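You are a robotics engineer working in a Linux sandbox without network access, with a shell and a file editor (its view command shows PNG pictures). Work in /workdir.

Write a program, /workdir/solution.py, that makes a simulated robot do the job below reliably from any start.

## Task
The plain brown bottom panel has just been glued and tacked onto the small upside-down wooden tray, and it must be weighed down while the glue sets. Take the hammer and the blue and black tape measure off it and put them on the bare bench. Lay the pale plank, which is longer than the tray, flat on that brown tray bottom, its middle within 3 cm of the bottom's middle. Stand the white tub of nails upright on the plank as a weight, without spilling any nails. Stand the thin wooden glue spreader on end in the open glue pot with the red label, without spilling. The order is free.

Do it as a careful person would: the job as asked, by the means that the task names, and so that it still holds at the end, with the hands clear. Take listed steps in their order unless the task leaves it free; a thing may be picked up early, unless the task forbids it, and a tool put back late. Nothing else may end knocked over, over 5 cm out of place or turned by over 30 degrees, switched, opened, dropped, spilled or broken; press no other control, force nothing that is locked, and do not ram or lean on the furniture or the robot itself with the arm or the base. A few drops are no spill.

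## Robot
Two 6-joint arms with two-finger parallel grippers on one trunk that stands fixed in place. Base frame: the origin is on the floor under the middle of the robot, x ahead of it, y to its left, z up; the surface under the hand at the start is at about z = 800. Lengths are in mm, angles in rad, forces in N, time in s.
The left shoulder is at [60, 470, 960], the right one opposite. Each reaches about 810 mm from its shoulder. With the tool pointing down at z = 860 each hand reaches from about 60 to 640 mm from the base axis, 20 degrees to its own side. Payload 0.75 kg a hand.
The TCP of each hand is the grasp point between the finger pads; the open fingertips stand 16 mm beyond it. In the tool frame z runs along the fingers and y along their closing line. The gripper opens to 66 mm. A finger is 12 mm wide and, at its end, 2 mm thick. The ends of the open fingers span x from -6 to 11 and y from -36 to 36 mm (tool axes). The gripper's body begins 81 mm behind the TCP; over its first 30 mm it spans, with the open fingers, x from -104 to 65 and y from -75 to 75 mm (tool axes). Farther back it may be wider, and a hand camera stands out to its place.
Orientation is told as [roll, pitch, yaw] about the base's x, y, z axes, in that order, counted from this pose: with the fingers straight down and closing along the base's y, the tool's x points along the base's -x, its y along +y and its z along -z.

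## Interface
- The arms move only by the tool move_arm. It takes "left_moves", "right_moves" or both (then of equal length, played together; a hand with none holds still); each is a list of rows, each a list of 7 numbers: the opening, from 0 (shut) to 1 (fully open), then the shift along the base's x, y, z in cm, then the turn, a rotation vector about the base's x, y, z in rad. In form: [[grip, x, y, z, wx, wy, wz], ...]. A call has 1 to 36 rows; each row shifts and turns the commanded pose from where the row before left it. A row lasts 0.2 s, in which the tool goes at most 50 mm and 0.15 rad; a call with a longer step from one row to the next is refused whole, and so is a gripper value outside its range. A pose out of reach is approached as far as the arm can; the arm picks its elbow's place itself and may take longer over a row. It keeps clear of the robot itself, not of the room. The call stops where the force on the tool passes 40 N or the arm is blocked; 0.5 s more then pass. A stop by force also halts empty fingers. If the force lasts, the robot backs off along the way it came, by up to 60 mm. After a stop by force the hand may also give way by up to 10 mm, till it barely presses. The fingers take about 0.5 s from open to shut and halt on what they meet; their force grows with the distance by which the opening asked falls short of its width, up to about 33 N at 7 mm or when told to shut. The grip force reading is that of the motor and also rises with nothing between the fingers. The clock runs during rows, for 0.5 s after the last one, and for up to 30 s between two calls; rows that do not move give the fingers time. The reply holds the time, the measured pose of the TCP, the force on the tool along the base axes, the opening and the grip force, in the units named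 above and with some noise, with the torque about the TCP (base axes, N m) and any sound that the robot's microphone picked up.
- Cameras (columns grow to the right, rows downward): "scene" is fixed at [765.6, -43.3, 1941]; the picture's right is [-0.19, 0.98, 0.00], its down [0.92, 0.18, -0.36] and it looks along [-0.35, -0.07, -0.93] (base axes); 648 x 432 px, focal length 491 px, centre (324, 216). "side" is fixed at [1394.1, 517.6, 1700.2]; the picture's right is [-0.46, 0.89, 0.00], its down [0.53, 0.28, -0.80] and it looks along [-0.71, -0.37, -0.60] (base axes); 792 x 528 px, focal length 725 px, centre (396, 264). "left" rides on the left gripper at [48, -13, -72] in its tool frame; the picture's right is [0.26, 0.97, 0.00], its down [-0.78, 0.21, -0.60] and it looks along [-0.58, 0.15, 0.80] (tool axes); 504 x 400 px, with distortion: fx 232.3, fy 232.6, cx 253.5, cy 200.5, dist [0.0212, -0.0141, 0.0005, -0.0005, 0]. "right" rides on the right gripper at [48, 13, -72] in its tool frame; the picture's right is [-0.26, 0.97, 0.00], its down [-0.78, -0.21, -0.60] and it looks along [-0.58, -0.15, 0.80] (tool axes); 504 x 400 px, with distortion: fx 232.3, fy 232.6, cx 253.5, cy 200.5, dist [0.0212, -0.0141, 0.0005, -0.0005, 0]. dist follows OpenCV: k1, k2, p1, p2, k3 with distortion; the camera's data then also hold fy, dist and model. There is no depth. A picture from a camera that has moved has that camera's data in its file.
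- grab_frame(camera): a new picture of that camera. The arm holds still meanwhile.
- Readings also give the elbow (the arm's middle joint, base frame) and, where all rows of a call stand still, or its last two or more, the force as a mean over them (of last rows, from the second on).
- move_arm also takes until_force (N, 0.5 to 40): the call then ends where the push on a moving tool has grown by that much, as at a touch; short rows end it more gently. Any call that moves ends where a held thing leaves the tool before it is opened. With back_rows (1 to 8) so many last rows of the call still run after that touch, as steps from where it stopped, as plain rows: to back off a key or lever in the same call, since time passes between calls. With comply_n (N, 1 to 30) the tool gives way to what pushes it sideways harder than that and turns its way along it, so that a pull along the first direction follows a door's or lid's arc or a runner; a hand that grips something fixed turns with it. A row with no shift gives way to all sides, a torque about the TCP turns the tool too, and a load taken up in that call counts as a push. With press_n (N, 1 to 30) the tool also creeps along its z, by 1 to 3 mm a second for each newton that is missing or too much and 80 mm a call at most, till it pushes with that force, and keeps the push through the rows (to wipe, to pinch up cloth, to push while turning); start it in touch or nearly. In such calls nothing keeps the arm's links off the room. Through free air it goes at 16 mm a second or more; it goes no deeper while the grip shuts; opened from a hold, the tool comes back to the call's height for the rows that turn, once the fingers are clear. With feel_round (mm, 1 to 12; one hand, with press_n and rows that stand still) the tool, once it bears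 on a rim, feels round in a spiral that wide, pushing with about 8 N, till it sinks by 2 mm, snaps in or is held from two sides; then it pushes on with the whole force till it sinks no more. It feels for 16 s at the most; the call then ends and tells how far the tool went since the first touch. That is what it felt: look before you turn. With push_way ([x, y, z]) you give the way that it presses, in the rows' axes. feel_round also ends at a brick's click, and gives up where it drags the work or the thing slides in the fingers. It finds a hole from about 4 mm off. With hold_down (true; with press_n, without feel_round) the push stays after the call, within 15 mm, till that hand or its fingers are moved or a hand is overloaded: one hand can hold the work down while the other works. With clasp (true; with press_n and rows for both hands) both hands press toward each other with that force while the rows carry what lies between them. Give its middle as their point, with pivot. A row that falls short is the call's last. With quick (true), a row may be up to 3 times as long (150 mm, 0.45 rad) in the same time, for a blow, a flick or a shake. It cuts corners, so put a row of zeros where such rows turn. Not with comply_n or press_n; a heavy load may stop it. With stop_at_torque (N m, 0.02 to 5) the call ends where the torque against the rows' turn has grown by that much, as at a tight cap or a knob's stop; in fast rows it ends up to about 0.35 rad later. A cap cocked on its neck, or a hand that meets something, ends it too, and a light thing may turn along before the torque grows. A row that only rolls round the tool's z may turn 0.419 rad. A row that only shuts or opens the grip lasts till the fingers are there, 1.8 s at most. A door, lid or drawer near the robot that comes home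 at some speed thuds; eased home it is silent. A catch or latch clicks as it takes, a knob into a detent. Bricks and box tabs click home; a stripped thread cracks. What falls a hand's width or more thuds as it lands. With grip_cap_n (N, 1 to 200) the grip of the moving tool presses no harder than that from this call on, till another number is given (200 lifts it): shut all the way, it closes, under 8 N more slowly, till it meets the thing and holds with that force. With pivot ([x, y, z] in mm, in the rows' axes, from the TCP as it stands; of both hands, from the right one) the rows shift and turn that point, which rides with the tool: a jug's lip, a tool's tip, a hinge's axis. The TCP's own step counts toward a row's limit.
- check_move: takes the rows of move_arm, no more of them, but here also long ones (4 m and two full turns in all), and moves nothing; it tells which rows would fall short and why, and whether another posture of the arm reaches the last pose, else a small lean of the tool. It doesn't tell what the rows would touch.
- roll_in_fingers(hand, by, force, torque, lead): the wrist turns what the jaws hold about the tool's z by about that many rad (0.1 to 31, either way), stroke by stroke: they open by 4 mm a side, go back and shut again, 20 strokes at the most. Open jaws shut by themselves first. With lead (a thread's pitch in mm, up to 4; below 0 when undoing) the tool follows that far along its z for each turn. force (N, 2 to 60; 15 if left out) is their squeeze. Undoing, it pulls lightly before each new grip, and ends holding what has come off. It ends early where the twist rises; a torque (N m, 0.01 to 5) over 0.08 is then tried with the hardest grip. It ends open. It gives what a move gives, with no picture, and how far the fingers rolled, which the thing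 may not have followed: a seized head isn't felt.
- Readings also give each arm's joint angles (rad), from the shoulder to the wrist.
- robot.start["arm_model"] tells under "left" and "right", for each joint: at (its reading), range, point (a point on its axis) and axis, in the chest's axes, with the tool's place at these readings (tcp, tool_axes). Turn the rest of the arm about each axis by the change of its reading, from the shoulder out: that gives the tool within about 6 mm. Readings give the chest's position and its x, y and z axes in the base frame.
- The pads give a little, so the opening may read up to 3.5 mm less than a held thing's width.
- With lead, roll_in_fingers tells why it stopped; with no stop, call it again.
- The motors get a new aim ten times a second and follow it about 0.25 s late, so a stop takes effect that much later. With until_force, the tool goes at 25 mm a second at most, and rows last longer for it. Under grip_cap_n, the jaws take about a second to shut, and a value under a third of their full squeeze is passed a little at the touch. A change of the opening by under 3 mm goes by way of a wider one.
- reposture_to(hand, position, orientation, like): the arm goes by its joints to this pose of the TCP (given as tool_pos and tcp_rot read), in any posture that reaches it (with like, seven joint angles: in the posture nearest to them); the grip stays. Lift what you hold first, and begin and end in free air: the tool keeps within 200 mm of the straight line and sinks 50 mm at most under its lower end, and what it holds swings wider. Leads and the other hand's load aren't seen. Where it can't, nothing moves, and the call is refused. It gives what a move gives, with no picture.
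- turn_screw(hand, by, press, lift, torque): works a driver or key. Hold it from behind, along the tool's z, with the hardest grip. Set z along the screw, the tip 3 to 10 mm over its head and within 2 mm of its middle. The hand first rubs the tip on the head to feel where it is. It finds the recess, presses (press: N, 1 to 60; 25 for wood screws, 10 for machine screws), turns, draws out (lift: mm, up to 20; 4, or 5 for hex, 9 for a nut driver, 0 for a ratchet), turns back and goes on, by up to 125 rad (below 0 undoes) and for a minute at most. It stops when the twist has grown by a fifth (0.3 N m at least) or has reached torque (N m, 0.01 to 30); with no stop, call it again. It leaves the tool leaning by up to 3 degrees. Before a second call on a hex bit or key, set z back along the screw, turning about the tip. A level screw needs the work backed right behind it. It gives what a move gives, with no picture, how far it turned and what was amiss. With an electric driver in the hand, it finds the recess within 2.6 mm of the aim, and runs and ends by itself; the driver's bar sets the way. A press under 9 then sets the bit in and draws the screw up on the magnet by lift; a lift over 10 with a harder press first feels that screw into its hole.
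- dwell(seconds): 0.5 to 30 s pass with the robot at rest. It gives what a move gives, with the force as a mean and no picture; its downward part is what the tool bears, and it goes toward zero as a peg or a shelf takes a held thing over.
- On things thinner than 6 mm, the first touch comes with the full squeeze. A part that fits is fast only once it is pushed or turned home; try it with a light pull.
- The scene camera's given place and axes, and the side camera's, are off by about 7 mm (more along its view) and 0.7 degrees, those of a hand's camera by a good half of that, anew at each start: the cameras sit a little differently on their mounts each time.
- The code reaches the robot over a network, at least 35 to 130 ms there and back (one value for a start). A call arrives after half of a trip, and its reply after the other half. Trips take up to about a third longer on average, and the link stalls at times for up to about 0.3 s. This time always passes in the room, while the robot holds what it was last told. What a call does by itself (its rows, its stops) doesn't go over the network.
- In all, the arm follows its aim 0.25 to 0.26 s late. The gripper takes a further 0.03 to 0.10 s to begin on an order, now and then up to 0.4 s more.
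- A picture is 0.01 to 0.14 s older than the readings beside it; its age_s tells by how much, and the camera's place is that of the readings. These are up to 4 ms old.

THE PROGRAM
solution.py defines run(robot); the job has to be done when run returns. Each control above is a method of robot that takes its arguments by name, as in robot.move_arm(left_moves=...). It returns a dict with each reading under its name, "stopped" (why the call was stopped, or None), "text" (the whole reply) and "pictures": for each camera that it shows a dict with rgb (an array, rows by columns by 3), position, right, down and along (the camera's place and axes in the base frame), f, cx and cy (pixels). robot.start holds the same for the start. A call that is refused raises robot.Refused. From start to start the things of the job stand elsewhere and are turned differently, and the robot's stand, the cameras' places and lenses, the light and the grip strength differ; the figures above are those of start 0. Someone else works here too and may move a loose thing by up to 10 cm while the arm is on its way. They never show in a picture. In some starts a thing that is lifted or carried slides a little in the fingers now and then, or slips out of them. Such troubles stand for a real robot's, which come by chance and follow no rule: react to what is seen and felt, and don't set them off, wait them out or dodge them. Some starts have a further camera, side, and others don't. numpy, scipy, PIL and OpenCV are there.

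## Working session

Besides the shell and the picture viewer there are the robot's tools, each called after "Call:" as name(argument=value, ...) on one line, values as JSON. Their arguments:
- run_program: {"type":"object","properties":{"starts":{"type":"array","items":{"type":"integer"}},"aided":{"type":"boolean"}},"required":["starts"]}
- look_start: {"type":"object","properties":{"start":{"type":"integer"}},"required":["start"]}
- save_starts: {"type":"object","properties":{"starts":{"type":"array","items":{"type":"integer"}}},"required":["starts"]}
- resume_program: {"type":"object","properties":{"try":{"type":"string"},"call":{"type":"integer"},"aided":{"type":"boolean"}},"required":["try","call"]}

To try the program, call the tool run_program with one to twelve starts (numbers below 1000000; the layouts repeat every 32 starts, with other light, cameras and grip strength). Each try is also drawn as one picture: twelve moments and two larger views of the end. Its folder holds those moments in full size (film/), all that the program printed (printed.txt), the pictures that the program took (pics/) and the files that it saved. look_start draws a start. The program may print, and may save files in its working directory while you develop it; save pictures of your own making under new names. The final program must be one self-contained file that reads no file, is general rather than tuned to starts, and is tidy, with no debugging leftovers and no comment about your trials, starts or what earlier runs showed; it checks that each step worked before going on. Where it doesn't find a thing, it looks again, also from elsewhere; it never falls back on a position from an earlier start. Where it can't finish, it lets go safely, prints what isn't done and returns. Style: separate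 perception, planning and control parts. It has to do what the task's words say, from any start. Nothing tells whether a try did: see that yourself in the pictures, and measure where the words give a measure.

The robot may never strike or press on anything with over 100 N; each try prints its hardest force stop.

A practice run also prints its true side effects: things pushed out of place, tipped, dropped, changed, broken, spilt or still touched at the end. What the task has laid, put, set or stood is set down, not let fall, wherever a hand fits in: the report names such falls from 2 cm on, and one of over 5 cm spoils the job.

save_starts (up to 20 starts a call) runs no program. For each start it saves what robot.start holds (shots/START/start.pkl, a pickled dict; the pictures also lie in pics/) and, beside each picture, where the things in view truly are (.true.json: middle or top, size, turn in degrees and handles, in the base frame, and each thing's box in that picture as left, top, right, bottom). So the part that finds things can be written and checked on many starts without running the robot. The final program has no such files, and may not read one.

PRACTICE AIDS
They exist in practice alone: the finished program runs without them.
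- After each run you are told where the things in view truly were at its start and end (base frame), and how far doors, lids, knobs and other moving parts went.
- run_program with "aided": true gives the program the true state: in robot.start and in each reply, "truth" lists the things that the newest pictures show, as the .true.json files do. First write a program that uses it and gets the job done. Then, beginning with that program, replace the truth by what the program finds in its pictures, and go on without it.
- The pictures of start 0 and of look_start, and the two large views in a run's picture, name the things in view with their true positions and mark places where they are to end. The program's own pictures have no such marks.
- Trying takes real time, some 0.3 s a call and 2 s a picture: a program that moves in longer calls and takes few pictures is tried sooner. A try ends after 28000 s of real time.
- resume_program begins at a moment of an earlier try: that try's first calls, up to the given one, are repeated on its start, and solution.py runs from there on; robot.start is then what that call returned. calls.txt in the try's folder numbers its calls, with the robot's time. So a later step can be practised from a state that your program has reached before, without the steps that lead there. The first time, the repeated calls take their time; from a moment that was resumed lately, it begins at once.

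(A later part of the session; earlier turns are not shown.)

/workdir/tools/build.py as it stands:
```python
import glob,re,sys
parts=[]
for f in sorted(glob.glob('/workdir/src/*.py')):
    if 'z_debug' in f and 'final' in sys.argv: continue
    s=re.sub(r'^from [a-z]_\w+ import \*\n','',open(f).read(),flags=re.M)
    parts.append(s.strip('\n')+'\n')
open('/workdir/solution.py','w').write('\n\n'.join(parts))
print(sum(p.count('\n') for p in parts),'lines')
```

Call:
run_program(starts=[2001,2036,2071,2106,2141,2176,2211,2246,2281,2316,2351,2386])

```text
start 2001: the program ran to its end; ended at 497 s after 264 calls; force stops 0; side effects: none; picture: runs/032_start2001/film.png
truly, at the start (base frame, mm): tape measure middle [460.0, -128.0, 885.0], turned 90.0 degrees; concrete bench top [930.0, 60.0, 800.0], turned 90.0 degrees; hammer middle [536.0, -116.0, 863.0], turned 90.0 degrees; plank middle [374.0, -147.0, 810.0], turned 90.0 degrees; tray bottom middle [510.0, -68.0, 849.0], turned 90.0 degrees; nail tub middle [483.0, 169.0, 827.0], turned -69.0 degrees; glue spreader middle [359.0, 474.0, 805.0], turned 35.0 degrees; glue pot top [261.0, 148.0, 804.0], turned -2.0 degrees; glue pot middle [261.0, 148.0, 858.0], turned -2.0 degrees; tray frame middle [510.0, -68.0, 823.0], turned 90.0 degrees
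truly, at the end (base frame, mm): tape measure middle [288.0, -295.0, 833.0], turned 89.0 degrees; concrete bench top [930.0, 60.0, 800.0], turned 90.0 degrees; hammer middle [548.0, -269.0, 811.0], turned -157.0 degrees; plank middle [510.0, -60.0, 862.0], turned 90.0 degrees; tray bottom middle [510.0, -68.0, 849.0], turned 90.0 degrees; nail tub middle [506.0, -70.0, 899.0], turned -71.0 degrees; glue spreader middle [282.0, 151.0, 905.0], turned 14.0 degrees; glue pot top [261.0, 148.0, 804.0], turned -2.0 degrees; timber block middle [350.0, 800.0, 822.0], turned 95.0 degrees; short slat middle [300.0, -950.0, 806.0], turned 86.0 degrees; sanding block middle [310.0, -570.0, 815.0], turned 98.0 degrees

start 2036: the program ran to its end; ended at 427 s after 242 calls; force stops 0; side effects: none; picture: runs/032_start2036/film.png
truly, at the start (base frame, mm): tape measure middle [451.0, -133.0, 885.0], turned 93.0 degrees; concrete bench top [930.0, 60.0, 800.0], turned 90.0 degrees; hammer middle [536.0, -114.0, 863.0], turned 90.0 degrees; plank middle [286.0, -109.0, 810.0], turned 90.0 degrees; tray bottom middle [510.0, -66.0, 849.0], turned 90.0 degrees; nail tub middle [575.0, 198.0, 827.0], turned -168.0 degrees; glue spreader middle [301.0, 348.0, 805.0], turned 158.0 degrees; glue pot top [269.0, 226.0, 804.0], turned 113.0 degrees; glue pot middle [269.0, 226.0, 858.0], turned 113.0 degrees; tray frame middle [510.0, -66.0, 823.0], turned 90.0 degrees
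truly, at the end (base frame, mm): tape measure middle [482.0, -349.0, 833.0], turned 93.0 degrees; concrete bench top [930.0, 60.0, 800.0], turned 90.0 degrees; hammer middle [385.0, -355.0, 811.0], turned 85.0 degrees; plank middle [511.0, -63.0, 862.0], turned 90.0 degrees; tray bottom middle [510.0, -66.0, 849.0], turned 90.0 degrees; nail tub middle [513.0, -71.0, 899.0], turned -159.0 degrees; glue spreader middle [271.0, 210.0, 898.0], turned -82.0 degrees; glue pot top [269.0, 226.0, 804.0], turned 113.0 degrees; short slat middle [300.0, -950.0, 806.0], turned 86.0 degrees; sanding block middle [310.0, -570.0, 815.0], turned 98.0 degrees; short slat middle [370.0, -955.0, 806.0], turned 93.0 degrees
Not where it was: glue spreader

start 2071: the program ran to its end; ended at 477 s after 274 calls; force stops 0; side effects: none; picture: runs/032_start2071/film.png
truly, at the start (base frame, mm): tape measure middle [510.0, -148.0, 885.0], turned 90.0 degrees; concrete bench top [980.0, 10.0, 800.0], turned 90.0 degrees; hammer middle [585.0, -136.0, 863.0], turned 90.0 degrees; plank middle [383.0, -229.0, 810.0], turned 90.0 degrees; tray bottom middle [560.0, -88.0, 849.0], turned 90.0 degrees; nail tub middle [592.0, 247.0, 827.0], turned -28.0 degrees; glue spreader middle [419.0, 347.0, 805.0], turned 82.0 degrees; glue pot top [334.0, 204.0, 804.0], turned 160.0 degrees; glue pot middle [334.0, 204.0, 858.0], turned 160.0 degrees; tray frame middle [560.0, -88.0, 823.0], turned 90.0 degrees
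truly, at the end (base frame, mm): tape measure middle [567.0, -392.0, 833.0], turned 90.0 degrees; concrete bench top [980.0, 10.0, 800.0], turned 90.0 degrees; hammer middle [479.0, -384.0, 811.0], turned 75.0 degrees; plank middle [559.0, -87.0, 862.0], turned 90.0 degrees; tray bottom middle [560.0, -88.0, 849.0], turned 90.0 degrees; nail tub middle [560.0, -88.0, 899.0], turned -85.0 degrees; glue spreader middle [343.0, 191.0, 898.0], turned -62.0 degrees; glue pot top [334.0, 204.0, 804.0], turned 160.0 degrees; sanding block middle [360.0, -620.0, 815.0], turned 98.0 degrees; timber block middle [400.0, 750.0, 822.0], turned 95.0 degrees
Not where it was: glue spreader

start 2106: the program ran to its end; ended at 421 s after 243 calls; force stops 2, the hardest at 40 N; side effects: none; picture: runs/032_start2106/film.png
truly, at the start (base frame, mm): tape measure middle [510.0, -107.0, 885.0], turned 90.0 degrees; concrete bench top [980.0, 60.0, 800.0], turned 90.0 degrees; hammer middle [585.0, -95.0, 863.0], turned 90.0 degrees; plank middle [405.0, -178.0, 810.0], turned 90.0 degrees; tray bottom middle [560.0, -47.0, 849.0], turned 90.0 degrees; nail tub middle [605.0, 185.0, 827.0], turned -105.0 degrees; glue spreader middle [412.0, 475.0, 805.0], turned -137.0 degrees; glue pot top [405.0, 328.0, 804.0], turned -18.0 degrees; glue pot middle [405.0, 328.0, 858.0], turned -18.0 degrees; sanding block middle [360.0, -570.0, 815.0], turned 98.0 degrees; tray frame middle [530.0, -635.0, 823.0], turned 94.0 degrees; tray frame middle [560.0, -47.0, 823.0], turned 90.0 degrees; short slat middle [350.0, -950.0, 806.0], turned 86.0 degrees; long slat middle [495.0, -910.0, 806.0], turned 88.0 degrees; short slat middle [420.0, -955.0, 806.0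], turned 93.0 degrees; long slat middle [570.0, -915.0, 806.0], turned 92.0 degrees
truly, at the end (base frame, mm): tape measure middle [574.0, -350.0, 833.0], turned 75.0 degrees; hammer middle [437.0, 154.0, 811.0], turned 94.0 degrees; plank middle [550.0, -47.0, 862.0], turned 104.0 degrees; tray bottom middle [560.0, -47.0, 849.0], turned 90.0 degrees; nail tub middle [552.0, -56.0, 899.0], turned -84.0 degrees; glue spreader middle [415.0, 315.0, 898.0], turned -46.0 degrees; glue pot top [405.0, 328.0, 804.0], turned -17.0 degrees; timber block middle [400.0, 800.0, 822.0], turned 95.0 degrees; sanding block middle [360.0, -570.0, 815.0], turned 98.0 degrees; short slat middle [350.0, -950.0, 806.0], turned 86.0 degrees
Setback: the left arm stopped in row 5 (left hand): the force on the tool passed its limit at 40 N (the readings are from after the stop); the commanded pose is now the measured one
Setback: the left arm stopped in row 4 (left hand): the force on the tool passed its limit at 40 N (the readings are from after the stop); the commanded pose is now the measured one

start 2141: the program ran to its end; ended at 646 s after 359 calls; force stops 0; side effects: none; picture: runs/032_start2141/film.png
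truly, at the start (base frame, mm): tape measure middle [452.0, -87.0, 885.0], turned 99.0 degrees; concrete bench top [930.0, 60.0, 800.0], turned 90.0 degrees; hammer middle [535.0, -79.0, 863.0], turned 90.0 degrees; plank middle [332.0, 60.0, 810.0], turned 90.0 degrees; tray bottom middle [510.0, -31.0, 849.0], turned 90.0 degrees; nail tub middle [512.0, 190.0, 827.0], turned -93.0 degrees; glue spreader middle [398.0, 519.0, 805.0], turned -38.0 degrees; glue pot top [387.0, 330.0, 804.0], turned -118.0 degrees; glue pot middle [387.0, 330.0, 858.0], turned -118.0 degrees; tray frame middle [510.0, -31.0, 823.0], turned 90.0 degrees
truly, at the end (base frame, mm): tape measure middle [472.0, -297.0, 833.0], turned 98.0 degrees; concrete bench top [930.0, 60.0, 800.0], turned 90.0 degrees; hammer middle [348.0, -307.0, 811.0], turned 85.0 degrees; plank middle [508.0, -29.0, 862.0], turned 90.0 degrees; tray bottom middle [510.0, -31.0, 849.0], turned 90.0 degrees; nail tub middle [509.0, -30.0, 899.0], turned -66.0 degrees; glue spreader middle [401.0, 321.0, 898.0], turned -39.0 degrees; glue pot top [387.0, 330.0, 804.0], turned -118.0 degrees; timber block middle [350.0, 800.0, 822.0], turned 95.0 degrees; sanding block middle [310.0, -570.0, 815.0], turned 98.0 degrees; short slat middle [300.0, -950.0, 806.0], turned 86.0 degrees; short slat middle [370.0, -955.0, 806.0], turned 93.0 degrees
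Setback: the hammer slipped out of the fingers
Setback: the glue spreader has swung in the fingers

start 2176: the program ran to its end; ended at 484 s after 259 calls; force stops 0; side effects: none; picture: runs/032_start2176/film.png
truly, at the start (base frame, mm): tape measure middle [504.0, -19.0, 885.0], turned -85.0 degrees; concrete bench top [980.0, 60.0, 800.0], turned 90.0 degrees; hammer middle [585.0, 4.0, 863.0], turned 90.0 degrees; plank middle [389.0, -35.0, 810.0], turned 90.0 degrees; tray bottom middle [560.0, 52.0, 849.0], turned 90.0 degrees; nail tub middle [466.0, 278.0, 827.0], turned -29.0 degrees; glue spreader middle [492.0, 459.0, 805.0], turned -22.0 degrees; glue pot top [313.0, 256.0, 804.0], turned 158.0 degrees; sanding block middle [360.0, -570.0, 815.0], turned 98.0 degrees; glue pot middle [313.0, 256.0, 858.0], turned 158.0 degrees; tray frame middle [530.0, -635.0, 823.0], turned 94.0 degrees; long slat middle [495.0, -910.0, 806.0], turned 88.0 degrees; short slat middle [350.0, -950.0, 806.0], turned 86.0 degrees; short slat middle [420.0, -955.0, 806.0], turned 93.0 degrees; long slat middle [570.0, -915.0, 806.0], turned 92.0 degrees; dry leaf middle [705.0, -572.0, 803.0], turned 33.0 degrees
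truly, at the end (base frame, mm): tape measure middle [458.0, -283.0, 833.0], turned -92.0 degrees; concrete bench top [980.0, 60.0, 800.0], turned 90.0 degrees; hammer middle [658.0, 268.0, 811.0], turned 121.0 degrees; plank middle [562.0, 51.0, 862.0], turned 91.0 degrees; tray bottom middle [560.0, 52.0, 849.0], turned 90.0 degrees; nail tub middle [565.0, 48.0, 899.0], turned -18.0 degrees; glue spreader middle [324.0, 243.0, 898.0], turned -58.0 degrees; glue pot top [313.0, 256.0, 804.0], turned 158.0 degrees; timber block middle [400.0, 800.0, 822.0], turned 95.0 degrees; sanding block middle [360.0, -570.0, 815.0], turned 98.0 degrees; short slat middle [350.0, -950.0, 806.0], turned 86.0 degrees
Setback: the tape measure slipped out of the fingers

start 2211: the program ran to its end; ended at 417 s after 231 calls; force stops 0; side effects: none; picture: runs/032_start2211/film.png
truly, at the start (base frame, mm): tape measure middle [414.0, -32.0, 885.0], turned 96.0 degrees; concrete bench top [930.0, 60.0, 800.0], turned 90.0 degrees; hammer middle [499.0, -38.0, 863.0], turned 90.0 degrees; plank middle [264.0, 73.0, 810.0], turned 90.0 degrees; tray bottom middle [474.0, 10.0, 849.0], turned 90.0 degrees; nail tub middle [527.0, 264.0, 827.0], turned 78.0 degrees; glue spreader middle [423.0, 532.0, 805.0], turned -91.0 degrees; glue pot top [357.0, 253.0, 804.0], turned -34.0 degrees; glue pot middle [357.0, 253.0, 858.0], turned -34.0 degrees; tray frame middle [474.0, 10.0, 823.0], turned 90.0 degrees; glue pot lid middle [650.0, 450.0, 805.0], turned 90.0 degrees
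truly, at the end (base frame, mm): tape measure middle [452.0, -249.0, 833.0], turned 95.0 degrees; concrete bench top [930.0, 60.0, 800.0], turned 90.0 degrees; hammer middle [377.0, -273.0, 811.0], turned 99.0 degrees; plank middle [474.0, 11.0, 862.0], turned 83.0 degrees; tray bottom middle [474.0, 10.0, 849.0], turned 90.0 degrees; nail tub middle [479.0, 10.0, 899.0], turned 63.0 degrees; glue spreader middle [373.0, 239.0, 905.0], turned -47.0 degrees; glue pot top [357.0, 253.0, 804.0], turned -34.0 degrees; timber block middle [350.0, 800.0, 822.0], turned 95.0 degrees; sanding block middle [310.0, -570.0, 815.0], turned 98.0 degrees; short slat middle [300.0, -950.0, 806.0], turned 86.0 degrees; short slat middle [370.0, -955.0, 806.0], turned 93.0 degrees
Not where it was: glue spreader

start 2246: the program ran to its end; ended at 474 s after 260 calls; force stops 0; side effects: none; picture: runs/032_start2246/film.png
truly, at the start (base frame, mm): tape measure middle [510.0, -221.0, 885.0], turned 90.0 degrees; concrete bench top [980.0, 60.0, 800.0], turned 90.0 degrees; hammer middle [585.0, -209.0, 863.0], turned 90.0 degrees; plank middle [433.0, -201.0, 810.0], turned 90.0 degrees; tray bottom middle [560.0, -161.0, 849.0], turned 90.0 degrees; nail tub middle [611.0, 125.0, 827.0], turned 60.0 degrees; glue spreader middle [458.0, 330.0, 805.0], turned -46.0 degrees; glue pot top [455.0, 156.0, 804.0], turned 88.0 degrees; glue pot middle [455.0, 156.0, 858.0], turned 88.0 degrees; tray frame middle [560.0, -161.0, 823.0], turned 90.0 degrees; sanding block middle [360.0, -570.0, 815.0], turned 98.0 degrees; dry leaf middle [668.0, -380.0, 805.0], turned 26.0 degrees
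truly, at the end (base frame, mm): tape measure middle [426.0, -451.0, 833.0], turned 91.0 degrees; concrete bench top [980.0, 60.0, 800.0], turned 90.0 degrees; hammer middle [612.0, -470.0, 811.0], turned 121.0 degrees; plank middle [562.0, -160.0, 862.0], turned 90.0 degrees; tray bottom middle [560.0, -161.0, 849.0], turned 90.0 degrees; nail tub middle [564.0, -163.0, 899.0], turned 11.0 degrees; glue spreader middle [465.0, 142.0, 898.0], turned -63.0 degrees; glue pot top [455.0, 156.0, 804.0], turned 88.0 degrees; sanding block middle [360.0, -570.0, 815.0], turned 98.0 degrees; short slat middle [350.0, -950.0, 806.0], turned 86.0 degrees
truly, parts that move: pincers handle turns from 0 (shut) to 32 (open) degrees: 25 at the start, 25 to 25 on the way, 25 at the end

start 2281: the program ran to its end; ended at 478 s after 271 calls; force stops 0; side effects: none; picture: runs/032_start2281/film.png
truly, at the start (base frame, mm): tape measure middle [510.0, -153.0, 885.0], turned 90.0 degrees; concrete bench top [980.0, 60.0, 800.0], turned 90.0 degrees; hammer middle [585.0, -141.0, 863.0], turned 90.0 degrees; plank middle [371.0, -154.0, 810.0], turned 90.0 degrees; tray bottom middle [560.0, -93.0, 849.0], turned 90.0 degrees; nail tub middle [551.0, 174.0, 827.0], turned 75.0 degrees; glue spreader middle [407.0, 419.0, 805.0], turned 105.0 degrees; glue pot top [402.0, 223.0, 804.0], turned -159.0 degrees; glue pot middle [402.0, 223.0, 858.0], turned -159.0 degrees; sanding block middle [360.0, -570.0, 815.0], turned 98.0 degrees; tray frame middle [530.0, -635.0, 823.0], turned 94.0 degrees; short slat middle [350.0, -950.0, 806.0], turned 86.0 degrees; long slat middle [495.0, -910.0, 806.0], turned 88.0 degrees; short slat middle [420.0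, -955.0, 806.0], turned 93.0 degrees; tray frame middle [560.0, -93.0, 823.0], turned 90.0 degrees; long slat middle [570.0, -915.0, 806.0], turned 92.0 degrees
truly, at the end (base frame, mm): tape measure middle [553.0, -406.0, 833.0], turned 89.0 degrees; concrete bench top [980.0, 60.0, 800.0], turned 90.0 degrees; hammer middle [454.0, -373.0, 811.0], turned 60.0 degrees; plank middle [564.0, -91.0, 862.0], turned 90.0 degrees; tray bottom middle [560.0, -93.0, 849.0], turned 90.0 degrees; nail tub middle [566.0, -92.0, 899.0], turned 15.0 degrees; glue spreader middle [413.0, 241.0, 905.0], turned 61.0 degrees; glue pot top [402.0, 223.0, 804.0], turned -159.0 degrees; short slat middle [350.0, -950.0, 806.0], turned 86.0 degrees; sanding block middle [360.0, -570.0, 815.0], turned 98.0 degrees

start 2316: the program ran to its end; ended at 648 s after 368 calls; force stops 0; side effects: none; picture: runs/032_start2316/film.png
truly, at the start (base frame, mm): tape measure middle [460.0, -144.0, 885.0], turned 90.0 degrees; concrete bench top [930.0, 60.0, 800.0], turned 90.0 degrees; hammer middle [535.0, -132.0, 863.0], turned 90.0 degrees; plank middle [321.0, -157.0, 810.0], turned 90.0 degrees; tray bottom middle [510.0, -84.0, 849.0], turned 90.0 degrees; nail tub middle [520.0, 237.0, 827.0], turned 178.0 degrees; glue spreader middle [315.0, 382.0, 805.0], turned -53.0 degrees; glue pot top [353.0, 132.0, 804.0], turned 132.0 degrees; glue pot middle [353.0, 132.0, 858.0], turned 132.0 degrees; tray frame middle [510.0, -84.0, 823.0], turned 90.0 degrees
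truly, at the end (base frame, mm): tape measure middle [550.0, -352.0, 833.0], turned 77.0 degrees; concrete bench top [930.0, 60.0, 800.0], turned 90.0 degrees; hammer middle [419.0, -376.0, 811.0], turned 80.0 degrees; plank middle [511.0, -84.0, 862.0], turned 90.0 degrees; tray bottom middle [510.0, -84.0, 849.0], turned 90.0 degrees; nail tub middle [513.0, -92.0, 899.0], turned -159.0 degrees; glue spreader middle [369.0, 128.0, 898.0], turned -15.0 degrees; timber block middle [350.0, 800.0, 822.0], turned 95.0 degrees; short slat middle [300.0, -950.0, 806.0], turned 86.0 degrees; sanding block middle [310.0, -570.0, 815.0], turned 98.0 degrees
Setback: the glue spreader has swung in the fingers
Setback: the glue spreader has swung in the fingers

start 2351: the program ran to its end; ended at 647 s after 380 calls; force stops 3, the hardest at 40 N; side effects: none; picture: runs/032_start2351/film.png
truly, at the start (base frame, mm): tape measure middle [510.0, -176.0, 885.0], turned 90.0 degrees; concrete bench top [980.0, 60.0, 800.0], turned 90.0 degrees; hammer middle [585.0, -164.0, 863.0], turned 90.0 degrees; plank middle [330.0, -156.0, 810.0], turned 90.0 degrees; tray bottom middle [560.0, -116.0, 849.0], turned 90.0 degrees; nail tub middle [609.0, 106.0, 827.0], turned -152.0 degrees; glue spreader middle [506.0, 379.0, 805.0], turned -89.0 degrees; glue pot top [335.0, 197.0, 804.0], turned -116.0 degrees; glue pot middle [335.0, 197.0, 858.0], turned -116.0 degrees; sanding block middle [360.0, -570.0, 815.0], turned 98.0 degrees; tray frame middle [530.0, -635.0, 823.0], turned 94.0 degrees; short slat middle [350.0, -950.0, 806.0], turned 86.0 degrees; short slat middle [420.0, -955.0, 806.0], turned 93.0 degrees; long slat middle [495.0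, -910.0, 806.0], turned 88.0 degrees; tray frame middle [560.0, -116.0, 823.0], turned 90.0 degrees; twig middle [722.0, 185.0, 801.0], turned 29.0 degrees
truly, at the end (base frame, mm): tape measure middle [540.0, -365.0, 833.0], turned 90.0 degrees; hammer middle [433.0, -370.0, 811.0], turned 75.0 degrees; plank middle [552.0, -112.0, 862.0], turned -76.0 degrees; tray bottom middle [560.0, -116.0, 849.0], turned 90.0 degrees; nail tub middle [557.0, -119.0, 899.0], turned 154.0 degrees; glue spreader middle [344.0, 178.0, 906.0], turned -66.0 degrees; glue pot top [335.0, 197.0, 804.0], turned -116.0 degrees; timber block middle [400.0, 800.0, 822.0], turned 95.0 degrees; short slat middle [350.0, -950.0, 806.0], turned 86.0 degrees; sanding block middle [360.0, -570.0, 815.0], turned 98.0 degrees
Setback: the right arm stopped in row 9 (right hand): the force on the tool passed its limit at 40 N (the readings are from after the stop); the commanded pose is now the measured one
Setback: the right arm stopped in row 6 (right hand): the force on the tool passed its limit at 40 N (the readings are from after the stop); the commanded pose is now the measured one
Setback: the right arm stopped in row 6 (right hand): the force on the tool passed its limit at 40 N (the readings are from after the stop); the commanded pose is now the measured one
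Not where it was: glue spreader
Setback: not where it was: glue spreader
Setback: the glue spreader has swung in the fingers

start 2386: the program ran to its end; ended at 395 s after 221 calls; force stops 0; side effects: none; picture: runs/032_start2386/film.png
truly, at the start (base frame, mm): tape measure middle [460.0, -154.0, 885.0], turned 90.0 degrees; concrete bench top [930.0, 60.0, 800.0], turned 90.0 degrees; hammer middle [535.0, -142.0, 863.0], turned 90.0 degrees; plank middle [325.0, -76.0, 810.0], turned 90.0 degrees; tray bottom middle [510.0, -94.0, 849.0], turned 90.0 degrees; nail tub middle [560.0, 186.0, 827.0], turned -99.0 degrees; glue spreader middle [339.0, 458.0, 805.0], turned 171.0 degrees; glue pot top [349.0, 197.0, 804.0], turned -171.0 degrees; glue pot middle [349.0, 197.0, 858.0], turned -171.0 degrees; tray frame middle [510.0, -94.0, 823.0], turned 90.0 degrees
truly, at the end (base frame, mm): tape measure middle [523.0, -367.0, 833.0], turned 90.0 degrees; hammer middle [408.0, -392.0, 811.0], turned 82.0 degrees; plank middle [508.0, -95.0, 862.0], turned 90.0 degrees; tray bottom middle [510.0, -94.0, 849.0], turned 90.0 degrees; nail tub middle [505.0, -94.0, 899.0], turned -69.0 degrees; glue spreader middle [354.0, 214.0, 897.0], turned 73.0 degrees; glue pot top [349.0, 197.0, 804.0], turned -171.0 degrees; timber block middle [350.0, 800.0, 822.0], turned 95.0 degrees; sanding block middle [310.0, -570.0, 815.0], turned 98.0 degrees; short slat middle [300.0, -950.0, 806.0], turned 86.0 degrees
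```

View /workdir/runs/032_start2351/film.png

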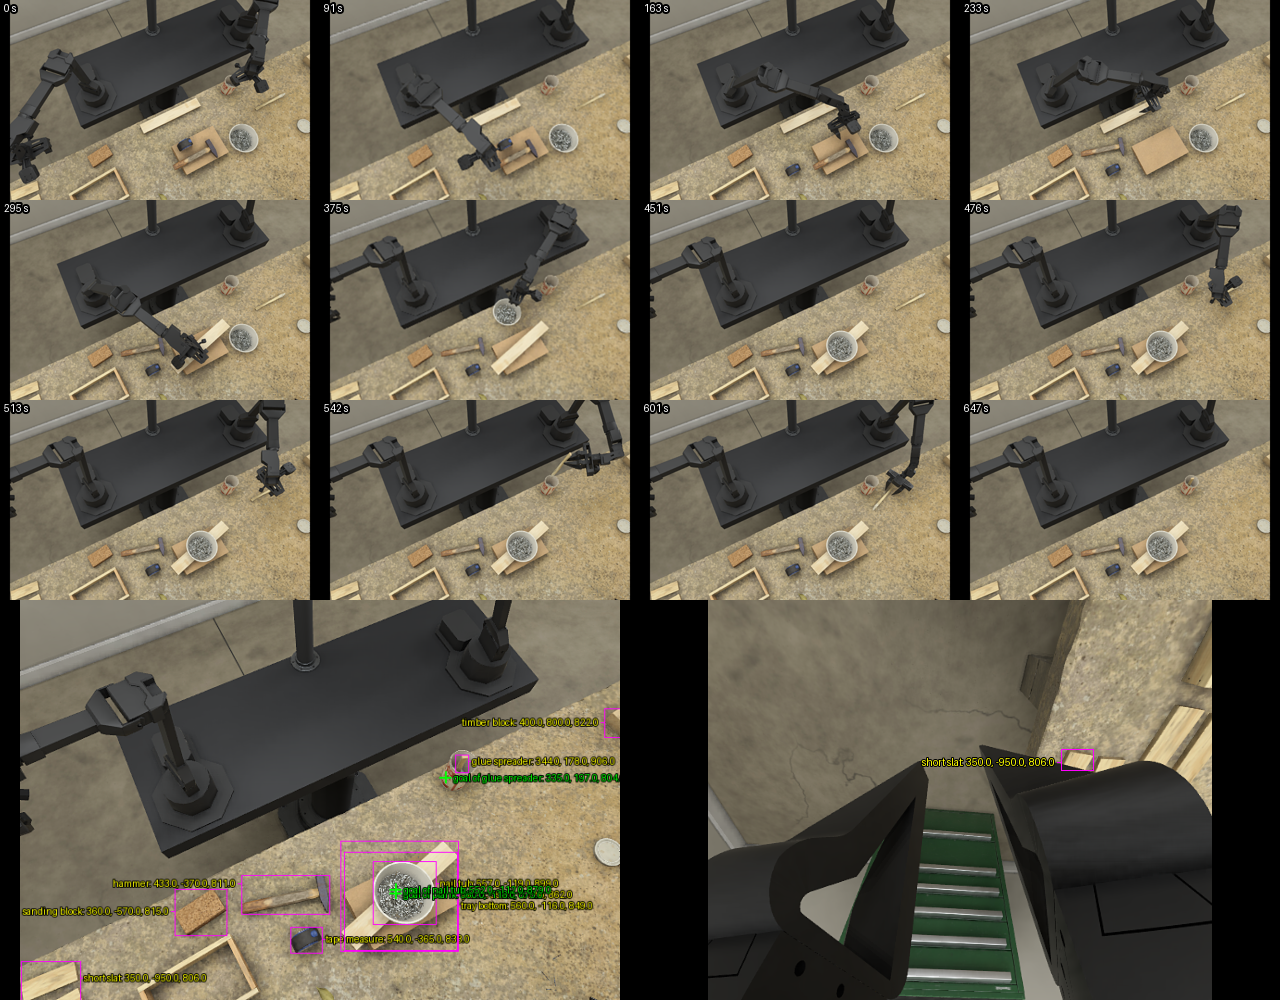

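```bash
cd /workdir; cp solution.py solution_032.py.bak; ls runs/032_start2351 runs/032_start2351/film; ls runs/032_start2351/pics | tail -4; grep -n -i "stop" runs/032_start2351/calls.txt | cut -c1-300 | head; head -c 600 runs/032_start2351/calls.txt
```

```text
runs/032_start2351:
calls.txt
film
film.png
pics
printed.txt
solution.py

runs/032_start2351/film:
00_0s.png
01_91s.png
02_163s.png
03_233s.png
04_295s.png
05_375s.png
06_451s.png
07_476s.png
08_513s.png
09_542s.png
10_601s.png
11_647s.png
380_scene.json
380_scene.png
398_scene.json
398_scene.png
1 2.2 s move_arm
2 9.9 s move_arm
3 11.3 s move_arm
4 12.0 s move_arm
5 13.0 s move_arm
6 15.9 s move_arm
7 16.0 s grab_frame
8 30.1 s move_arm
9 30.1 s grab_frame
10 33.6 s move_arm
11 33.6 s grab_frame
12 39.2 s move_arm
13 40.1 s move_arm
14 43.5 s move_arm
15 43.5 s grab_frame
16 47.2 s move_arm
17 47.3 s grab_frame
18 52.7 s move_arm
19 53.7 s move_arm
20 91.4 s move_arm
21 93.8 s move_arm
22 93.8 s grab_frame
23 94.2 s grab_frame
24 96.7 s move_arm
25 96.8 s grab_frame
26 97.2 s grab_frame
27 99.5 s move_arm
28 100.4 s move_arm
29 101.2 s move_arm
30 101.9 s move_arm
31 102.0 s grab_fram
```

```bash
cd /workdir; python3 tools/build.py
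```

```text
2081 lines
```

Call:
run_program(starts=[30016,30049,30082,30115,30148,30181,30214,30247,30280,30313,30346,30379], aided=true)

```text
start 30016: the program ran to its end; ended at 590 s after 289 calls; force stops 0; side effects: none; picture: runs/033_start30016/film.png
truly, at the start (base frame, mm): tape measure middle [504.0, -19.0, 885.0], turned -85.0 degrees; concrete bench top [980.0, 60.0, 800.0], turned 90.0 degrees; hammer middle [585.0, 4.0, 863.0], turned 90.0 degrees; plank middle [389.0, -35.0, 810.0], turned 90.0 degrees; tray bottom middle [560.0, 52.0, 849.0], turned 90.0 degrees; nail tub middle [466.0, 278.0, 827.0], turned -29.0 degrees; glue spreader middle [492.0, 459.0, 805.0], turned -22.0 degrees; glue pot top [313.0, 256.0, 804.0], turned 158.0 degrees; glue pot middle [313.0, 256.0, 858.0], turned 158.0 degrees; tray frame middle [560.0, 52.0, 823.0], turned 90.0 degrees
truly, at the end (base frame, mm): tape measure middle [434.0, -298.0, 833.0], turned -85.0 degrees; concrete bench top [980.0, 60.0, 800.0], turned 90.0 degrees; hammer middle [655.0, 284.0, 811.0], turned 119.0 degrees; plank middle [562.0, 51.0, 862.0], turned 90.0 degrees; tray bottom middle [560.0, 52.0, 849.0], turned 90.0 degrees; nail tub middle [564.0, 47.0, 899.0], turned -3.0 degrees; glue spreader middle [321.0, 272.0, 897.0], turned 69.0 degrees; glue pot top [313.0, 256.0, 804.0], turned 158.0 degrees; timber block middle [400.0, 800.0, 822.0], turned 95.0 degrees; short slat middle [350.0, -950.0, 806.0], turned 86.0 degrees; sanding block middle [360.0, -570.0, 815.0], turned 98.0 degrees
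t269 Not where it was: plank
t269 Setback: the way to the plank has to be planned anew
t590 cpu 233 calls 290

start 30049: the program ran to its end; ended at 556 s after 295 calls; force stops 4, the hardest at 40 N; side effects: none; picture: runs/033_start30049/film.png
truly, at the start (base frame, mm): tape measure middle [535.0, -100.0, 885.0], turned 90.0 degrees; concrete bench top [930.0, 10.0, 800.0], turned 90.0 degrees; hammer middle [610.0, -88.0, 863.0], turned 90.0 degrees; plank middle [319.0, -13.0, 810.0], turned 90.0 degrees; tray bottom middle [585.0, -40.0, 849.0], turned 90.0 degrees; nail tub middle [622.0, 215.0, 827.0], turned 72.0 degrees; glue spreader middle [420.0, 425.0, 805.0], turned 144.0 degrees; glue pot top [418.0, 250.0, 804.0], turned 18.0 degrees; sanding block middle [310.0, -620.0, 815.0], turned 98.0 degrees; tray frame middle [480.0, -685.0, 823.0], turned 94.0 degrees; glue pot middle [418.0, 250.0, 858.0], turned 18.0 degrees; long slat middle [445.0, -960.0, 806.0], turned 88.0 degrees; short slat middle [300.0, -1000.0, 806.0], turned 86.0 degrees; dry leaf middle [655.0, -622.0, 803.0], turned 33.0 degrees; short slat middle [370.0, -1005.0, 806.0], turned 93.0 degrees; long slat middle [520.0, -965.0, 806.0], turned 92.0 degrees
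truly, at the end (base frame, mm): tape measure middle [553.0, -303.0, 833.0], turned 90.0 degrees; concrete bench top [930.0, 10.0, 800.0], turned 90.0 degrees; hammer middle [482.0, -323.0, 811.0], turned 96.0 degrees; plank middle [587.0, -38.0, 862.0], turned 75.0 degrees; tray bottom middle [585.0, -40.0, 849.0], turned 90.0 degrees; nail tub middle [586.0, -41.0, 899.0], turned 29.0 degrees; glue spreader middle [400.0, 250.0, 897.0], turned -167.0 degrees; glue pot top [418.0, 250.0, 804.0], turned 18.0 degrees; timber block middle [350.0, 750.0, 822.0], turned 95.0 degrees; sanding block middle [310.0, -620.0, 815.0], turned 98.0 degrees; short slat middle [300.0, -1000.0, 806.0], turned 86.0 degrees
truly, parts that move: pincers handle turns from 0 (shut) to 32 (open) degrees: 25 at the start, 25 to 25 on the way, 25 at the end
t187 Setback: the right arm stopped in row 5 (right hand): the force on the tool passed its limit at 40 N (the readings are from after the stop); the commanded pose is now the measured one
t192 Setback: the right arm stopped in row 4 (right hand): the force on the tool passed its limit at 40 N (the readings are from after the stop); the commanded pose is now the measured one
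t197 Setback: the right arm stopped in row 5 (right hand): the force on the tool passed its limit at 40 N (the readings are from after the stop); the commanded pose is now the measured one
t202 Setback: the right arm stopped in row 4 (right hand): the force on the tool passed its limit at 40 N (the readings are from after the stop); the commanded pose is now the measured one
t556 cpu 209 calls 296

start 30082: the program ran to its end; ended at 635 s after 300 calls; force stops 0; side effects: none; picture: runs/033_start30082/film.png
truly, at the start (base frame, mm): tape measure middle [460.0, -205.0, 885.0], turned 90.0 degrees; concrete bench top [930.0, 10.0, 800.0], turned 90.0 degrees; hammer middle [535.0, -193.0, 863.0], turned 90.0 degrees; plank middle [267.0, -132.0, 810.0], turned 90.0 degrees; tray bottom middle [510.0, -145.0, 849.0], turned 90.0 degrees; nail tub middle [531.0, 139.0, 827.0], turned 142.0 degrees; glue spreader middle [407.0, 374.0, 805.0], turned 10.0 degrees; glue pot top [322.0, 202.0, 804.0], turned 63.0 degrees; glue pot middle [322.0, 202.0, 858.0], turned 63.0 degrees; sanding block middle [310.0, -620.0, 815.0], turned 98.0 degrees; tray frame middle [480.0, -685.0, 823.0], turned 94.0 degrees; short slat middle [300.0, -1000.0, 806.0], turned 86.0 degrees; long slat middle [445.0, -960.0, 806.0], turned 88.0 degrees; short slat middle [370.0, -1005.0, 806.0], turned 93.0 degrees; tray frame middle [510.0, -145.0, 823.0], turned 90.0 degrees; long slat middle [520.0, -965.0, 806.0], turned 92.0 degrees
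truly, at the end (base frame, mm): tape measure middle [476.0, -382.0, 833.0], turned 90.0 degrees; hammer middle [366.0, -390.0, 811.0], turned 75.0 degrees; plank middle [510.0, -143.0, 862.0], turned 90.0 degrees; tray bottom middle [510.0, -145.0, 849.0], turned 90.0 degrees; nail tub middle [506.0, -142.0, 899.0], turned 85.0 degrees; glue spreader middle [337.0, 194.0, 898.0], turned -44.0 degrees; glue pot top [322.0, 202.0, 804.0], turned 63.0 degrees; sanding block middle [310.0, -620.0, 815.0], turned 98.0 degrees; short slat middle [300.0, -1000.0, 806.0], turned 86.0 degrees
t192 Setback: the hammer slipped out of the fingers
t635 cpu 252 calls 301

start 30115: the program ran to its end; ended at 445 s after 228 calls; force stops 0; side effects: none; picture: runs/033_start30115/film.png
truly, at the start (base frame, mm): tape measure middle [414.0, -32.0, 885.0], turned 96.0 degrees; concrete bench top [930.0, 60.0, 800.0], turned 90.0 degrees; hammer middle [499.0, -38.0, 863.0], turned 90.0 degrees; plank middle [264.0, 73.0, 810.0], turned 90.0 degrees; tray bottom middle [474.0, 10.0, 849.0], turned 90.0 degrees; nail tub middle [527.0, 264.0, 827.0], turned 78.0 degrees; glue spreader middle [423.0, 533.0, 805.0], turned -91.0 degrees; glue pot top [357.0, 253.0, 804.0], turned -34.0 degrees; tray frame middle [474.0, 10.0, 823.0], turned 90.0 degrees; glue pot middle [357.0, 253.0, 858.0], turned -34.0 degrees
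truly, at the end (base frame, mm): tape measure middle [445.0, -254.0, 833.0], turned 96.0 degrees; concrete bench top [930.0, 60.0, 800.0], turned 90.0 degrees; hammer middle [356.0, -283.0, 811.0], turned 95.0 degrees; plank middle [472.0, 13.0, 862.0], turned 83.0 degrees; tray bottom middle [474.0, 10.0, 849.0], turned 90.0 degrees; nail tub middle [471.0, 8.0, 899.0], turned 56.0 degrees; glue spreader middle [378.0, 256.0, 904.0], turned 6.0 degrees; glue pot top [357.0, 253.0, 804.0], turned -34.0 degrees; timber block middle [350.0, 800.0, 822.0], turned 95.0 degrees; short slat middle [300.0, -950.0, 806.0], turned 86.0 degrees; sanding block middle [310.0, -570.0, 815.0], turned 98.0 degrees; short slat middle [370.0, -955.0, 806.0], turned 93.0 degrees
t177 Not where it was: hammer
t445 cpu 173 calls 229

start 30148: the program ran to its end; ended at 534 s after 271 calls; force stops 0; side effects: none; picture: runs/033_start30148/film.png
truly, at the start (base frame, mm): tape measure middle [460.0, -98.0, 885.0], turned 90.0 degrees; concrete bench top [930.0, 60.0, 800.0], turned 90.0 degrees; hammer middle [536.0, -86.0, 863.0], turned 90.0 degrees; plank middle [284.0, 3.0, 810.0], turned 90.0 degrees; tray bottom middle [510.0, -38.0, 849.0], turned 90.0 degrees; nail tub middle [500.0, 229.0, 827.0], turned 114.0 degrees; glue spreader middle [371.0, 393.0, 805.0], turned 178.0 degrees; glue pot top [344.0, 255.0, 804.0], turned 27.0 degrees; glue pot middle [344.0, 255.0, 858.0], turned 27.0 degrees; tray frame middle [510.0, -38.0, 823.0], turned 90.0 degrees
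truly, at the end (base frame, mm): tape measure middle [490.0, -283.0, 833.0], turned 91.0 degrees; concrete bench top [930.0, 60.0, 800.0], turned 90.0 degrees; hammer middle [399.0, -299.0, 811.0], turned 111.0 degrees; plank middle [510.0, -38.0, 862.0], turned 89.0 degrees; tray bottom middle [509.0, -38.0, 849.0], turned 90.0 degrees; nail tub middle [512.0, -47.0, 899.0], turned 115.0 degrees; glue spreader middle [345.0, 273.0, 897.0], turned 96.0 degrees; timber block middle [350.0, 800.0, 822.0], turned 95.0 degrees; short slat middle [300.0, -950.0, 806.0], turned 86.0 degrees; sanding block middle [310.0, -570.0, 815.0], turned 98.0 degrees; short slat middle [370.0, -955.0, 806.0], turned 93.0 degrees
t258 Not where it was: plank
t284 Setback: the plank slipped out of the fingers
t534 cpu 190 calls 272

start 30181: the program ran to its end; ended at 471 s after 242 calls; force stops 0; side effects: none; picture: runs/033_start30181/film.png
truly, at the start (base frame, mm): tape measure middle [460.0, -66.0, 885.0], turned 90.0 degrees; concrete bench top [930.0, 110.0, 800.0], turned 90.0 degrees; hammer middle [535.0, -54.0, 863.0], turned 90.0 degrees; plank middle [342.0, -161.0, 810.0], turned 90.0 degrees; tray bottom middle [510.0, -6.0, 849.0], turned 90.0 degrees; nail tub middle [552.0, 254.0, 827.0], turned -152.0 degrees; glue spreader middle [484.0, 438.0, 805.0], turned 43.0 degrees; glue pot top [319.0, 146.0, 804.0], turned -89.0 degrees; glue pot middle [319.0, 146.0, 858.0], turned -89.0 degrees; tray frame middle [510.0, -6.0, 823.0], turned 90.0 degrees; dry leaf middle [618.0, -330.0, 805.0], turned 26.0 degrees
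truly, at the end (base frame, mm): tape measure middle [531.0, -301.0, 833.0], turned 91.0 degrees; concrete bench top [930.0, 110.0, 800.0], turned 90.0 degrees; hammer middle [386.0, 252.0, 811.0], turned 120.0 degrees; plank middle [512.0, -5.0, 862.0], turned 83.0 degrees; tray bottom middle [510.0, -6.0, 849.0], turned 90.0 degrees; nail tub middle [511.0, -7.0, 899.0], turned 168.0 degrees; glue spreader middle [330.0, 133.0, 898.0], turned -63.0 degrees; glue pot top [319.0, 146.0, 804.0], turned -89.0 degrees; timber block middle [350.0, 850.0, 822.0], turned 95.0 degrees; short slat middle [300.0, -900.0, 806.0], turned 86.0 degrees; short slat middle [370.0, -905.0, 806.0], turned 93.0 degrees; sanding block middle [310.0, -520.0, 815.0], turned 98.0 degrees; long slat middle [445.0, -860.0, 806.0], turned 88.0 degrees
t251 Not where it was: plank
t258 Not where it was: plank
t471 cpu 175 calls 243

start 30214: the program ran to its end; ended at 517 s after 262 calls; force stops 0; side effects: none; picture: runs/033_start30214/film.png
truly, at the start (base frame, mm): tape measure middle [510.0, -221.0, 885.0], turned 90.0 degrees; concrete bench top [980.0, 60.0, 800.0], turned 90.0 degrees; hammer middle [585.0, -209.0, 863.0], turned 90.0 degrees; plank middle [433.0, -201.0, 810.0], turned 90.0 degrees; tray bottom middle [560.0, -161.0, 849.0], turned 90.0 degrees; nail tub middle [611.0, 125.0, 827.0], turned 60.0 degrees; glue spreader middle [458.0, 330.0, 805.0], turned -46.0 degrees; glue pot top [455.0, 156.0, 804.0], turned 88.0 degrees; glue pot middle [455.0, 156.0, 858.0], turned 88.0 degrees; tray frame middle [560.0, -161.0, 823.0], turned 90.0 degrees; dry leaf middle [668.0, -380.0, 805.0], turned 26.0 degrees; sanding block middle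 [360.0, -570.0, 815.0], turned 98.0 degrees; dry leaf middle [721.0, -391.0, 802.0], turned 25.0 degrees; tray frame middle [530.0, -635.0, 823.0], turned 94.0 degrees; dry leaf middle [741.0, -508.0, 805.0], turned -61.0 degrees; pencil middle [800.0, -350.0, 805.0], turned 90.0 degrees
truly, at the end (base frame, mm): tape measure middle [336.0, -364.0, 833.0], turned 91.0 degrees; concrete bench top [980.0, 60.0, 800.0], turned 90.0 degrees; hammer middle [472.0, -433.0, 811.0], turned 15.0 degrees; plank middle [563.0, -160.0, 862.0], turned 90.0 degrees; tray bottom middle [560.0, -161.0, 849.0], turned 90.0 degrees; nail tub middle [564.0, -162.0, 899.0], turned -1.0 degrees; glue spreader middle [462.0, 173.0, 897.0], turned 76.0 degrees; glue pot top [455.0, 156.0, 804.0], turned 88.0 degrees; timber block middle [400.0, 800.0, 822.0], turned 95.0 degrees; short slat middle [350.0, -950.0, 806.0], turned 86.0 degrees; sanding block middle [360.0, -570.0, 815.0], turned 98.0 degrees
truly, parts that move: pincers handle turns from 0 (shut) to 32 (open) degrees: 25 at the start, 25 to 25 on the way, 25 at the end
t517 cpu 187 calls 263

start 30247: the program ran to its end; ended at 596 s after 300 calls; force stops 0; side effects: none; picture: runs/033_start30247/film.png
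truly, at the start (base frame, mm): tape measure middle [460.0, -176.0, 885.0], turned 90.0 degrees; concrete bench top [930.0, 60.0, 800.0], turned 90.0 degrees; hammer middle [535.0, -164.0, 863.0], turned 90.0 degrees; plank middle [292.0, -146.0, 810.0], turned 90.0 degrees; tray bottom middle [510.0, -116.0, 849.0], turned 90.0 degrees; nail tub middle [520.0, 147.0, 827.0], turned -39.0 degrees; glue spreader middle [361.0, 395.0, 805.0], turned 180.0 degrees; glue pot top [357.0, 206.0, 804.0], turned -75.0 degrees; glue pot middle [357.0, 206.0, 858.0], turned -75.0 degrees; tray frame middle [510.0, -116.0, 823.0], turned 90.0 degrees; dry leaf middle [618.0, -380.0, 805.0], turned 26.0 degrees
truly, at the end (base frame, mm): tape measure middle [500.0, -377.0, 833.0], turned 90.0 degrees; hammer middle [393.0, -381.0, 811.0], turned 75.0 degrees; plank middle [511.0, -115.0, 862.0], turned 90.0 degrees; tray bottom middle [510.0, -116.0, 849.0], turned 90.0 degrees; nail tub middle [509.0, -116.0, 899.0], turned -80.0 degrees; glue spreader middle [357.0, 190.0, 898.0], turned -99.0 degrees; glue pot top [357.0, 206.0, 804.0], turned -75.0 degrees; timber block middle [350.0, 800.0, 822.0], turned 95.0 degrees; sanding block middle [310.0, -570.0, 815.0], turned 98.0 degrees; short slat middle [300.0, -950.0, 806.0], turned 86.0 degrees; short slat middle [370.0, -955.0, 806.0], turned 93.0 degrees
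t247 Not where it was: plank
t247 Setback: the way to the plank has to be planned anew
t596 cpu 225 calls 301

start 30280: the program ran to its end; ended at 673 s after 363 calls; force stops 0; side effects: none; picture: runs/033_start30280/film.png
truly, at the start (base frame, mm): tape measure middle [460.0, -157.0, 885.0], turned 90.0 degrees; concrete bench top [930.0, 10.0, 800.0], turned 90.0 degrees; hammer middle [535.0, -145.0, 863.0], turned 90.0 degrees; plank middle [259.0, -214.0, 810.0], turned 90.0 degrees; tray bottom middle [510.0, -97.0, 849.0], turned 90.0 degrees; nail tub middle [542.0, 174.0, 827.0], turned 71.0 degrees; glue spreader middle [390.0, 415.0, 805.0], turned 28.0 degrees; glue pot top [264.0, 205.0, 804.0], turned 153.0 degrees; glue pot middle [264.0, 205.0, 858.0], turned 153.0 degrees; tray frame middle [510.0, -97.0, 823.0], turned 90.0 degrees
truly, at the end (base frame, mm): tape measure middle [494.0, -377.0, 833.0], turned 90.0 degrees; concrete bench top [930.0, 10.0, 800.0], turned 90.0 degrees; hammer middle [379.0, -372.0, 811.0], turned 85.0 degrees; plank middle [512.0, -97.0, 862.0], turned 89.0 degrees; tray bottom middle [510.0, -97.0, 849.0], turned 90.0 degrees; nail tub middle [513.0, -99.0, 899.0], turned 9.0 degrees; glue spreader middle [246.0, 204.0, 897.0], turned -179.0 degrees; glue pot top [264.0, 205.0, 804.0], turned 153.0 degrees; timber block middle [350.0, 750.0, 822.0], turned 95.0 degrees; sanding block middle [310.0, -620.0, 815.0], turned 98.0 degrees; short slat middle [300.0, -1000.0, 806.0], turned 86.0 degrees
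t251 Setback: the plank slipped out of the fingers
t560 Setback: the glue spreader has swung in the fingers
t673 cpu 225 calls 364

start 30313: the program ran to its end; ended at 680 s after 331 calls; force stops 0; side effects: none; picture: runs/033_start30313/film.png
truly, at the start (base frame, mm): tape measure middle [510.0, -153.0, 885.0], turned 90.0 degrees; concrete bench top [980.0, 60.0, 800.0], turned 90.0 degrees; hammer middle [585.0, -141.0, 863.0], turned 90.0 degrees; plank middle [371.0, -154.0, 810.0], turned 90.0 degrees; tray bottom middle [560.0, -93.0, 849.0], turned 90.0 degrees; nail tub middle [551.0, 174.0, 827.0], turned 75.0 degrees; glue spreader middle [407.0, 419.0, 805.0], turned 105.0 degrees; glue pot top [402.0, 223.0, 804.0], turned -159.0 degrees; tray frame middle [560.0, -93.0, 823.0], turned 90.0 degrees; glue pot middle [402.0, 223.0, 858.0], turned -159.0 degrees; dry leaf middle [668.0, -380.0, 805.0], turned 26.0 degrees; sanding block middle [360.0, -570.0, 815.0], turned 98.0 degrees
truly, at the end (base frame, mm): tape measure middle [546.0, -396.0, 833.0], turned 90.0 degrees; concrete bench top [980.0, 60.0, 800.0], turned 90.0 degrees; hammer middle [446.0, -369.0, 811.0], turned 60.0 degrees; plank middle [560.0, -91.0, 862.0], turned 90.0 degrees; tray bottom middle [560.0, -93.0, 849.0], turned 90.0 degrees; nail tub middle [556.0, -90.0, 899.0], turned 26.0 degrees; glue spreader middle [386.0, 227.0, 898.0], turned 168.0 degrees; glue pot top [402.0, 223.0, 804.0], turned -159.0 degrees; timber block middle [400.0, 800.0, 822.0], turned 95.0 degrees; sanding block middle [360.0, -570.0, 815.0], turned 98.0 degrees; short slat middle [350.0, -950.0, 806.0], turned 86.0 degrees
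t494 Setback: the glue spreader slipped out of the fingers
t680 cpu 244 calls 332

start 30346: the program ran to its end; ended at 491 s after 260 calls; force stops 0; side effects: none; picture: runs/033_start30346/film.png
truly, at the start (base frame, mm): tape measure middle [412.0, -100.0, 885.0], turned 90.0 degrees; concrete bench top [930.0, 10.0, 800.0], turned 90.0 degrees; hammer middle [487.0, -88.0, 863.0], turned 90.0 degrees; plank middle [271.0, -151.0, 810.0], turned 90.0 degrees; tray bottom middle [462.0, -40.0, 849.0], turned 90.0 degrees; nail tub middle [488.0, 174.0, 827.0], turned -11.0 degrees; glue spreader middle [365.0, 348.0, 805.0], turned -142.0 degrees; glue pot top [311.0, 205.0, 804.0], turned -142.0 degrees; glue pot middle [311.0, 205.0, 858.0], turned -142.0 degrees; tray frame middle [462.0, -40.0, 823.0], turned 90.0 degrees
truly, at the end (base frame, mm): tape measure middle [544.0, -266.0, 833.0], turned 59.0 degrees; concrete bench top [930.0, 10.0, 800.0], turned 90.0 degrees; hammer middle [400.0, -364.0, 811.0], turned 90.0 degrees; plank middle [463.0, -42.0, 862.0], turned 89.0 degrees; tray bottom middle [462.0, -40.0, 849.0], turned 90.0 degrees; nail tub middle [463.0, -40.0, 899.0], turned -26.0 degrees; glue spreader middle [312.0, 188.0, 898.0], turned -82.0 degrees; glue pot top [311.0, 205.0, 804.0], turned -142.0 degrees; timber block middle [350.0, 750.0, 822.0], turned 95.0 degrees; sanding block middle [310.0, -620.0, 815.0], turned 98.0 degrees; short slat middle [300.0, -1000.0, 806.0], turned 86.0 degrees; hand brush middle [430.0, 1020.0, 839.0], turned 176.0 degrees
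truly, parts that move: pincers handle turns from 0 (shut) to 32 (open) degrees: 25 at the start, 25 to 25 on the way, 25 at the end
t491 cpu 161 calls 261

start 30379: the program ran to its end; ended at 430 s after 208 calls; force stops 0; side effects: none; picture: runs/033_start30379/film.png
truly, at the start (base frame, mm): tape measure middle [457.0, -85.0, 885.0], turned -91.0 degrees; concrete bench top [930.0, 60.0, 800.0], turned 90.0 degrees; hammer middle [535.0, -84.0, 863.0], turned 90.0 degrees; plank middle [354.0, -146.0, 810.0], turned 90.0 degrees; tray bottom middle [510.0, -36.0, 849.0], turned 90.0 degrees; nail tub middle [571.0, 208.0, 827.0], turned 164.0 degrees; glue spreader middle [421.0, 441.0, 805.0], turned 33.0 degrees; glue pot top [313.0, 242.0, 804.0], turned -54.0 degrees; glue pot middle [313.0, 242.0, 858.0], turned -54.0 degrees; tray frame middle [510.0, -36.0, 823.0], turned 90.0 degrees
truly, at the end (base frame, mm): tape measure middle [543.0, -317.0, 833.0], turned -91.0 degrees; concrete bench top [930.0, 60.0, 800.0], turned 90.0 degrees; hammer middle [454.0, -341.0, 811.0], turned 80.0 degrees; plank middle [511.0, -47.0, 862.0], turned 90.0 degrees; tray bottom middle [510.0, -36.0, 849.0], turned 90.0 degrees; nail tub middle [514.0, -35.0, 899.0], turned 124.0 degrees; glue spreader middle [330.0, 242.0, 898.0], turned -13.0 degrees; glue pot top [313.0, 242.0, 804.0], turned -54.0 degrees; timber block middle [350.0, 800.0, 822.0], turned 95.0 degrees; short slat middle [300.0, -950.0, 806.0], turned 86.0 degrees; sanding block middle [310.0, -570.0, 815.0], turned 98.0 degrees; short slat middle [370.0, -955.0, 806.0], turned 93.0 degrees
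t430 cpu 155 calls 209
```

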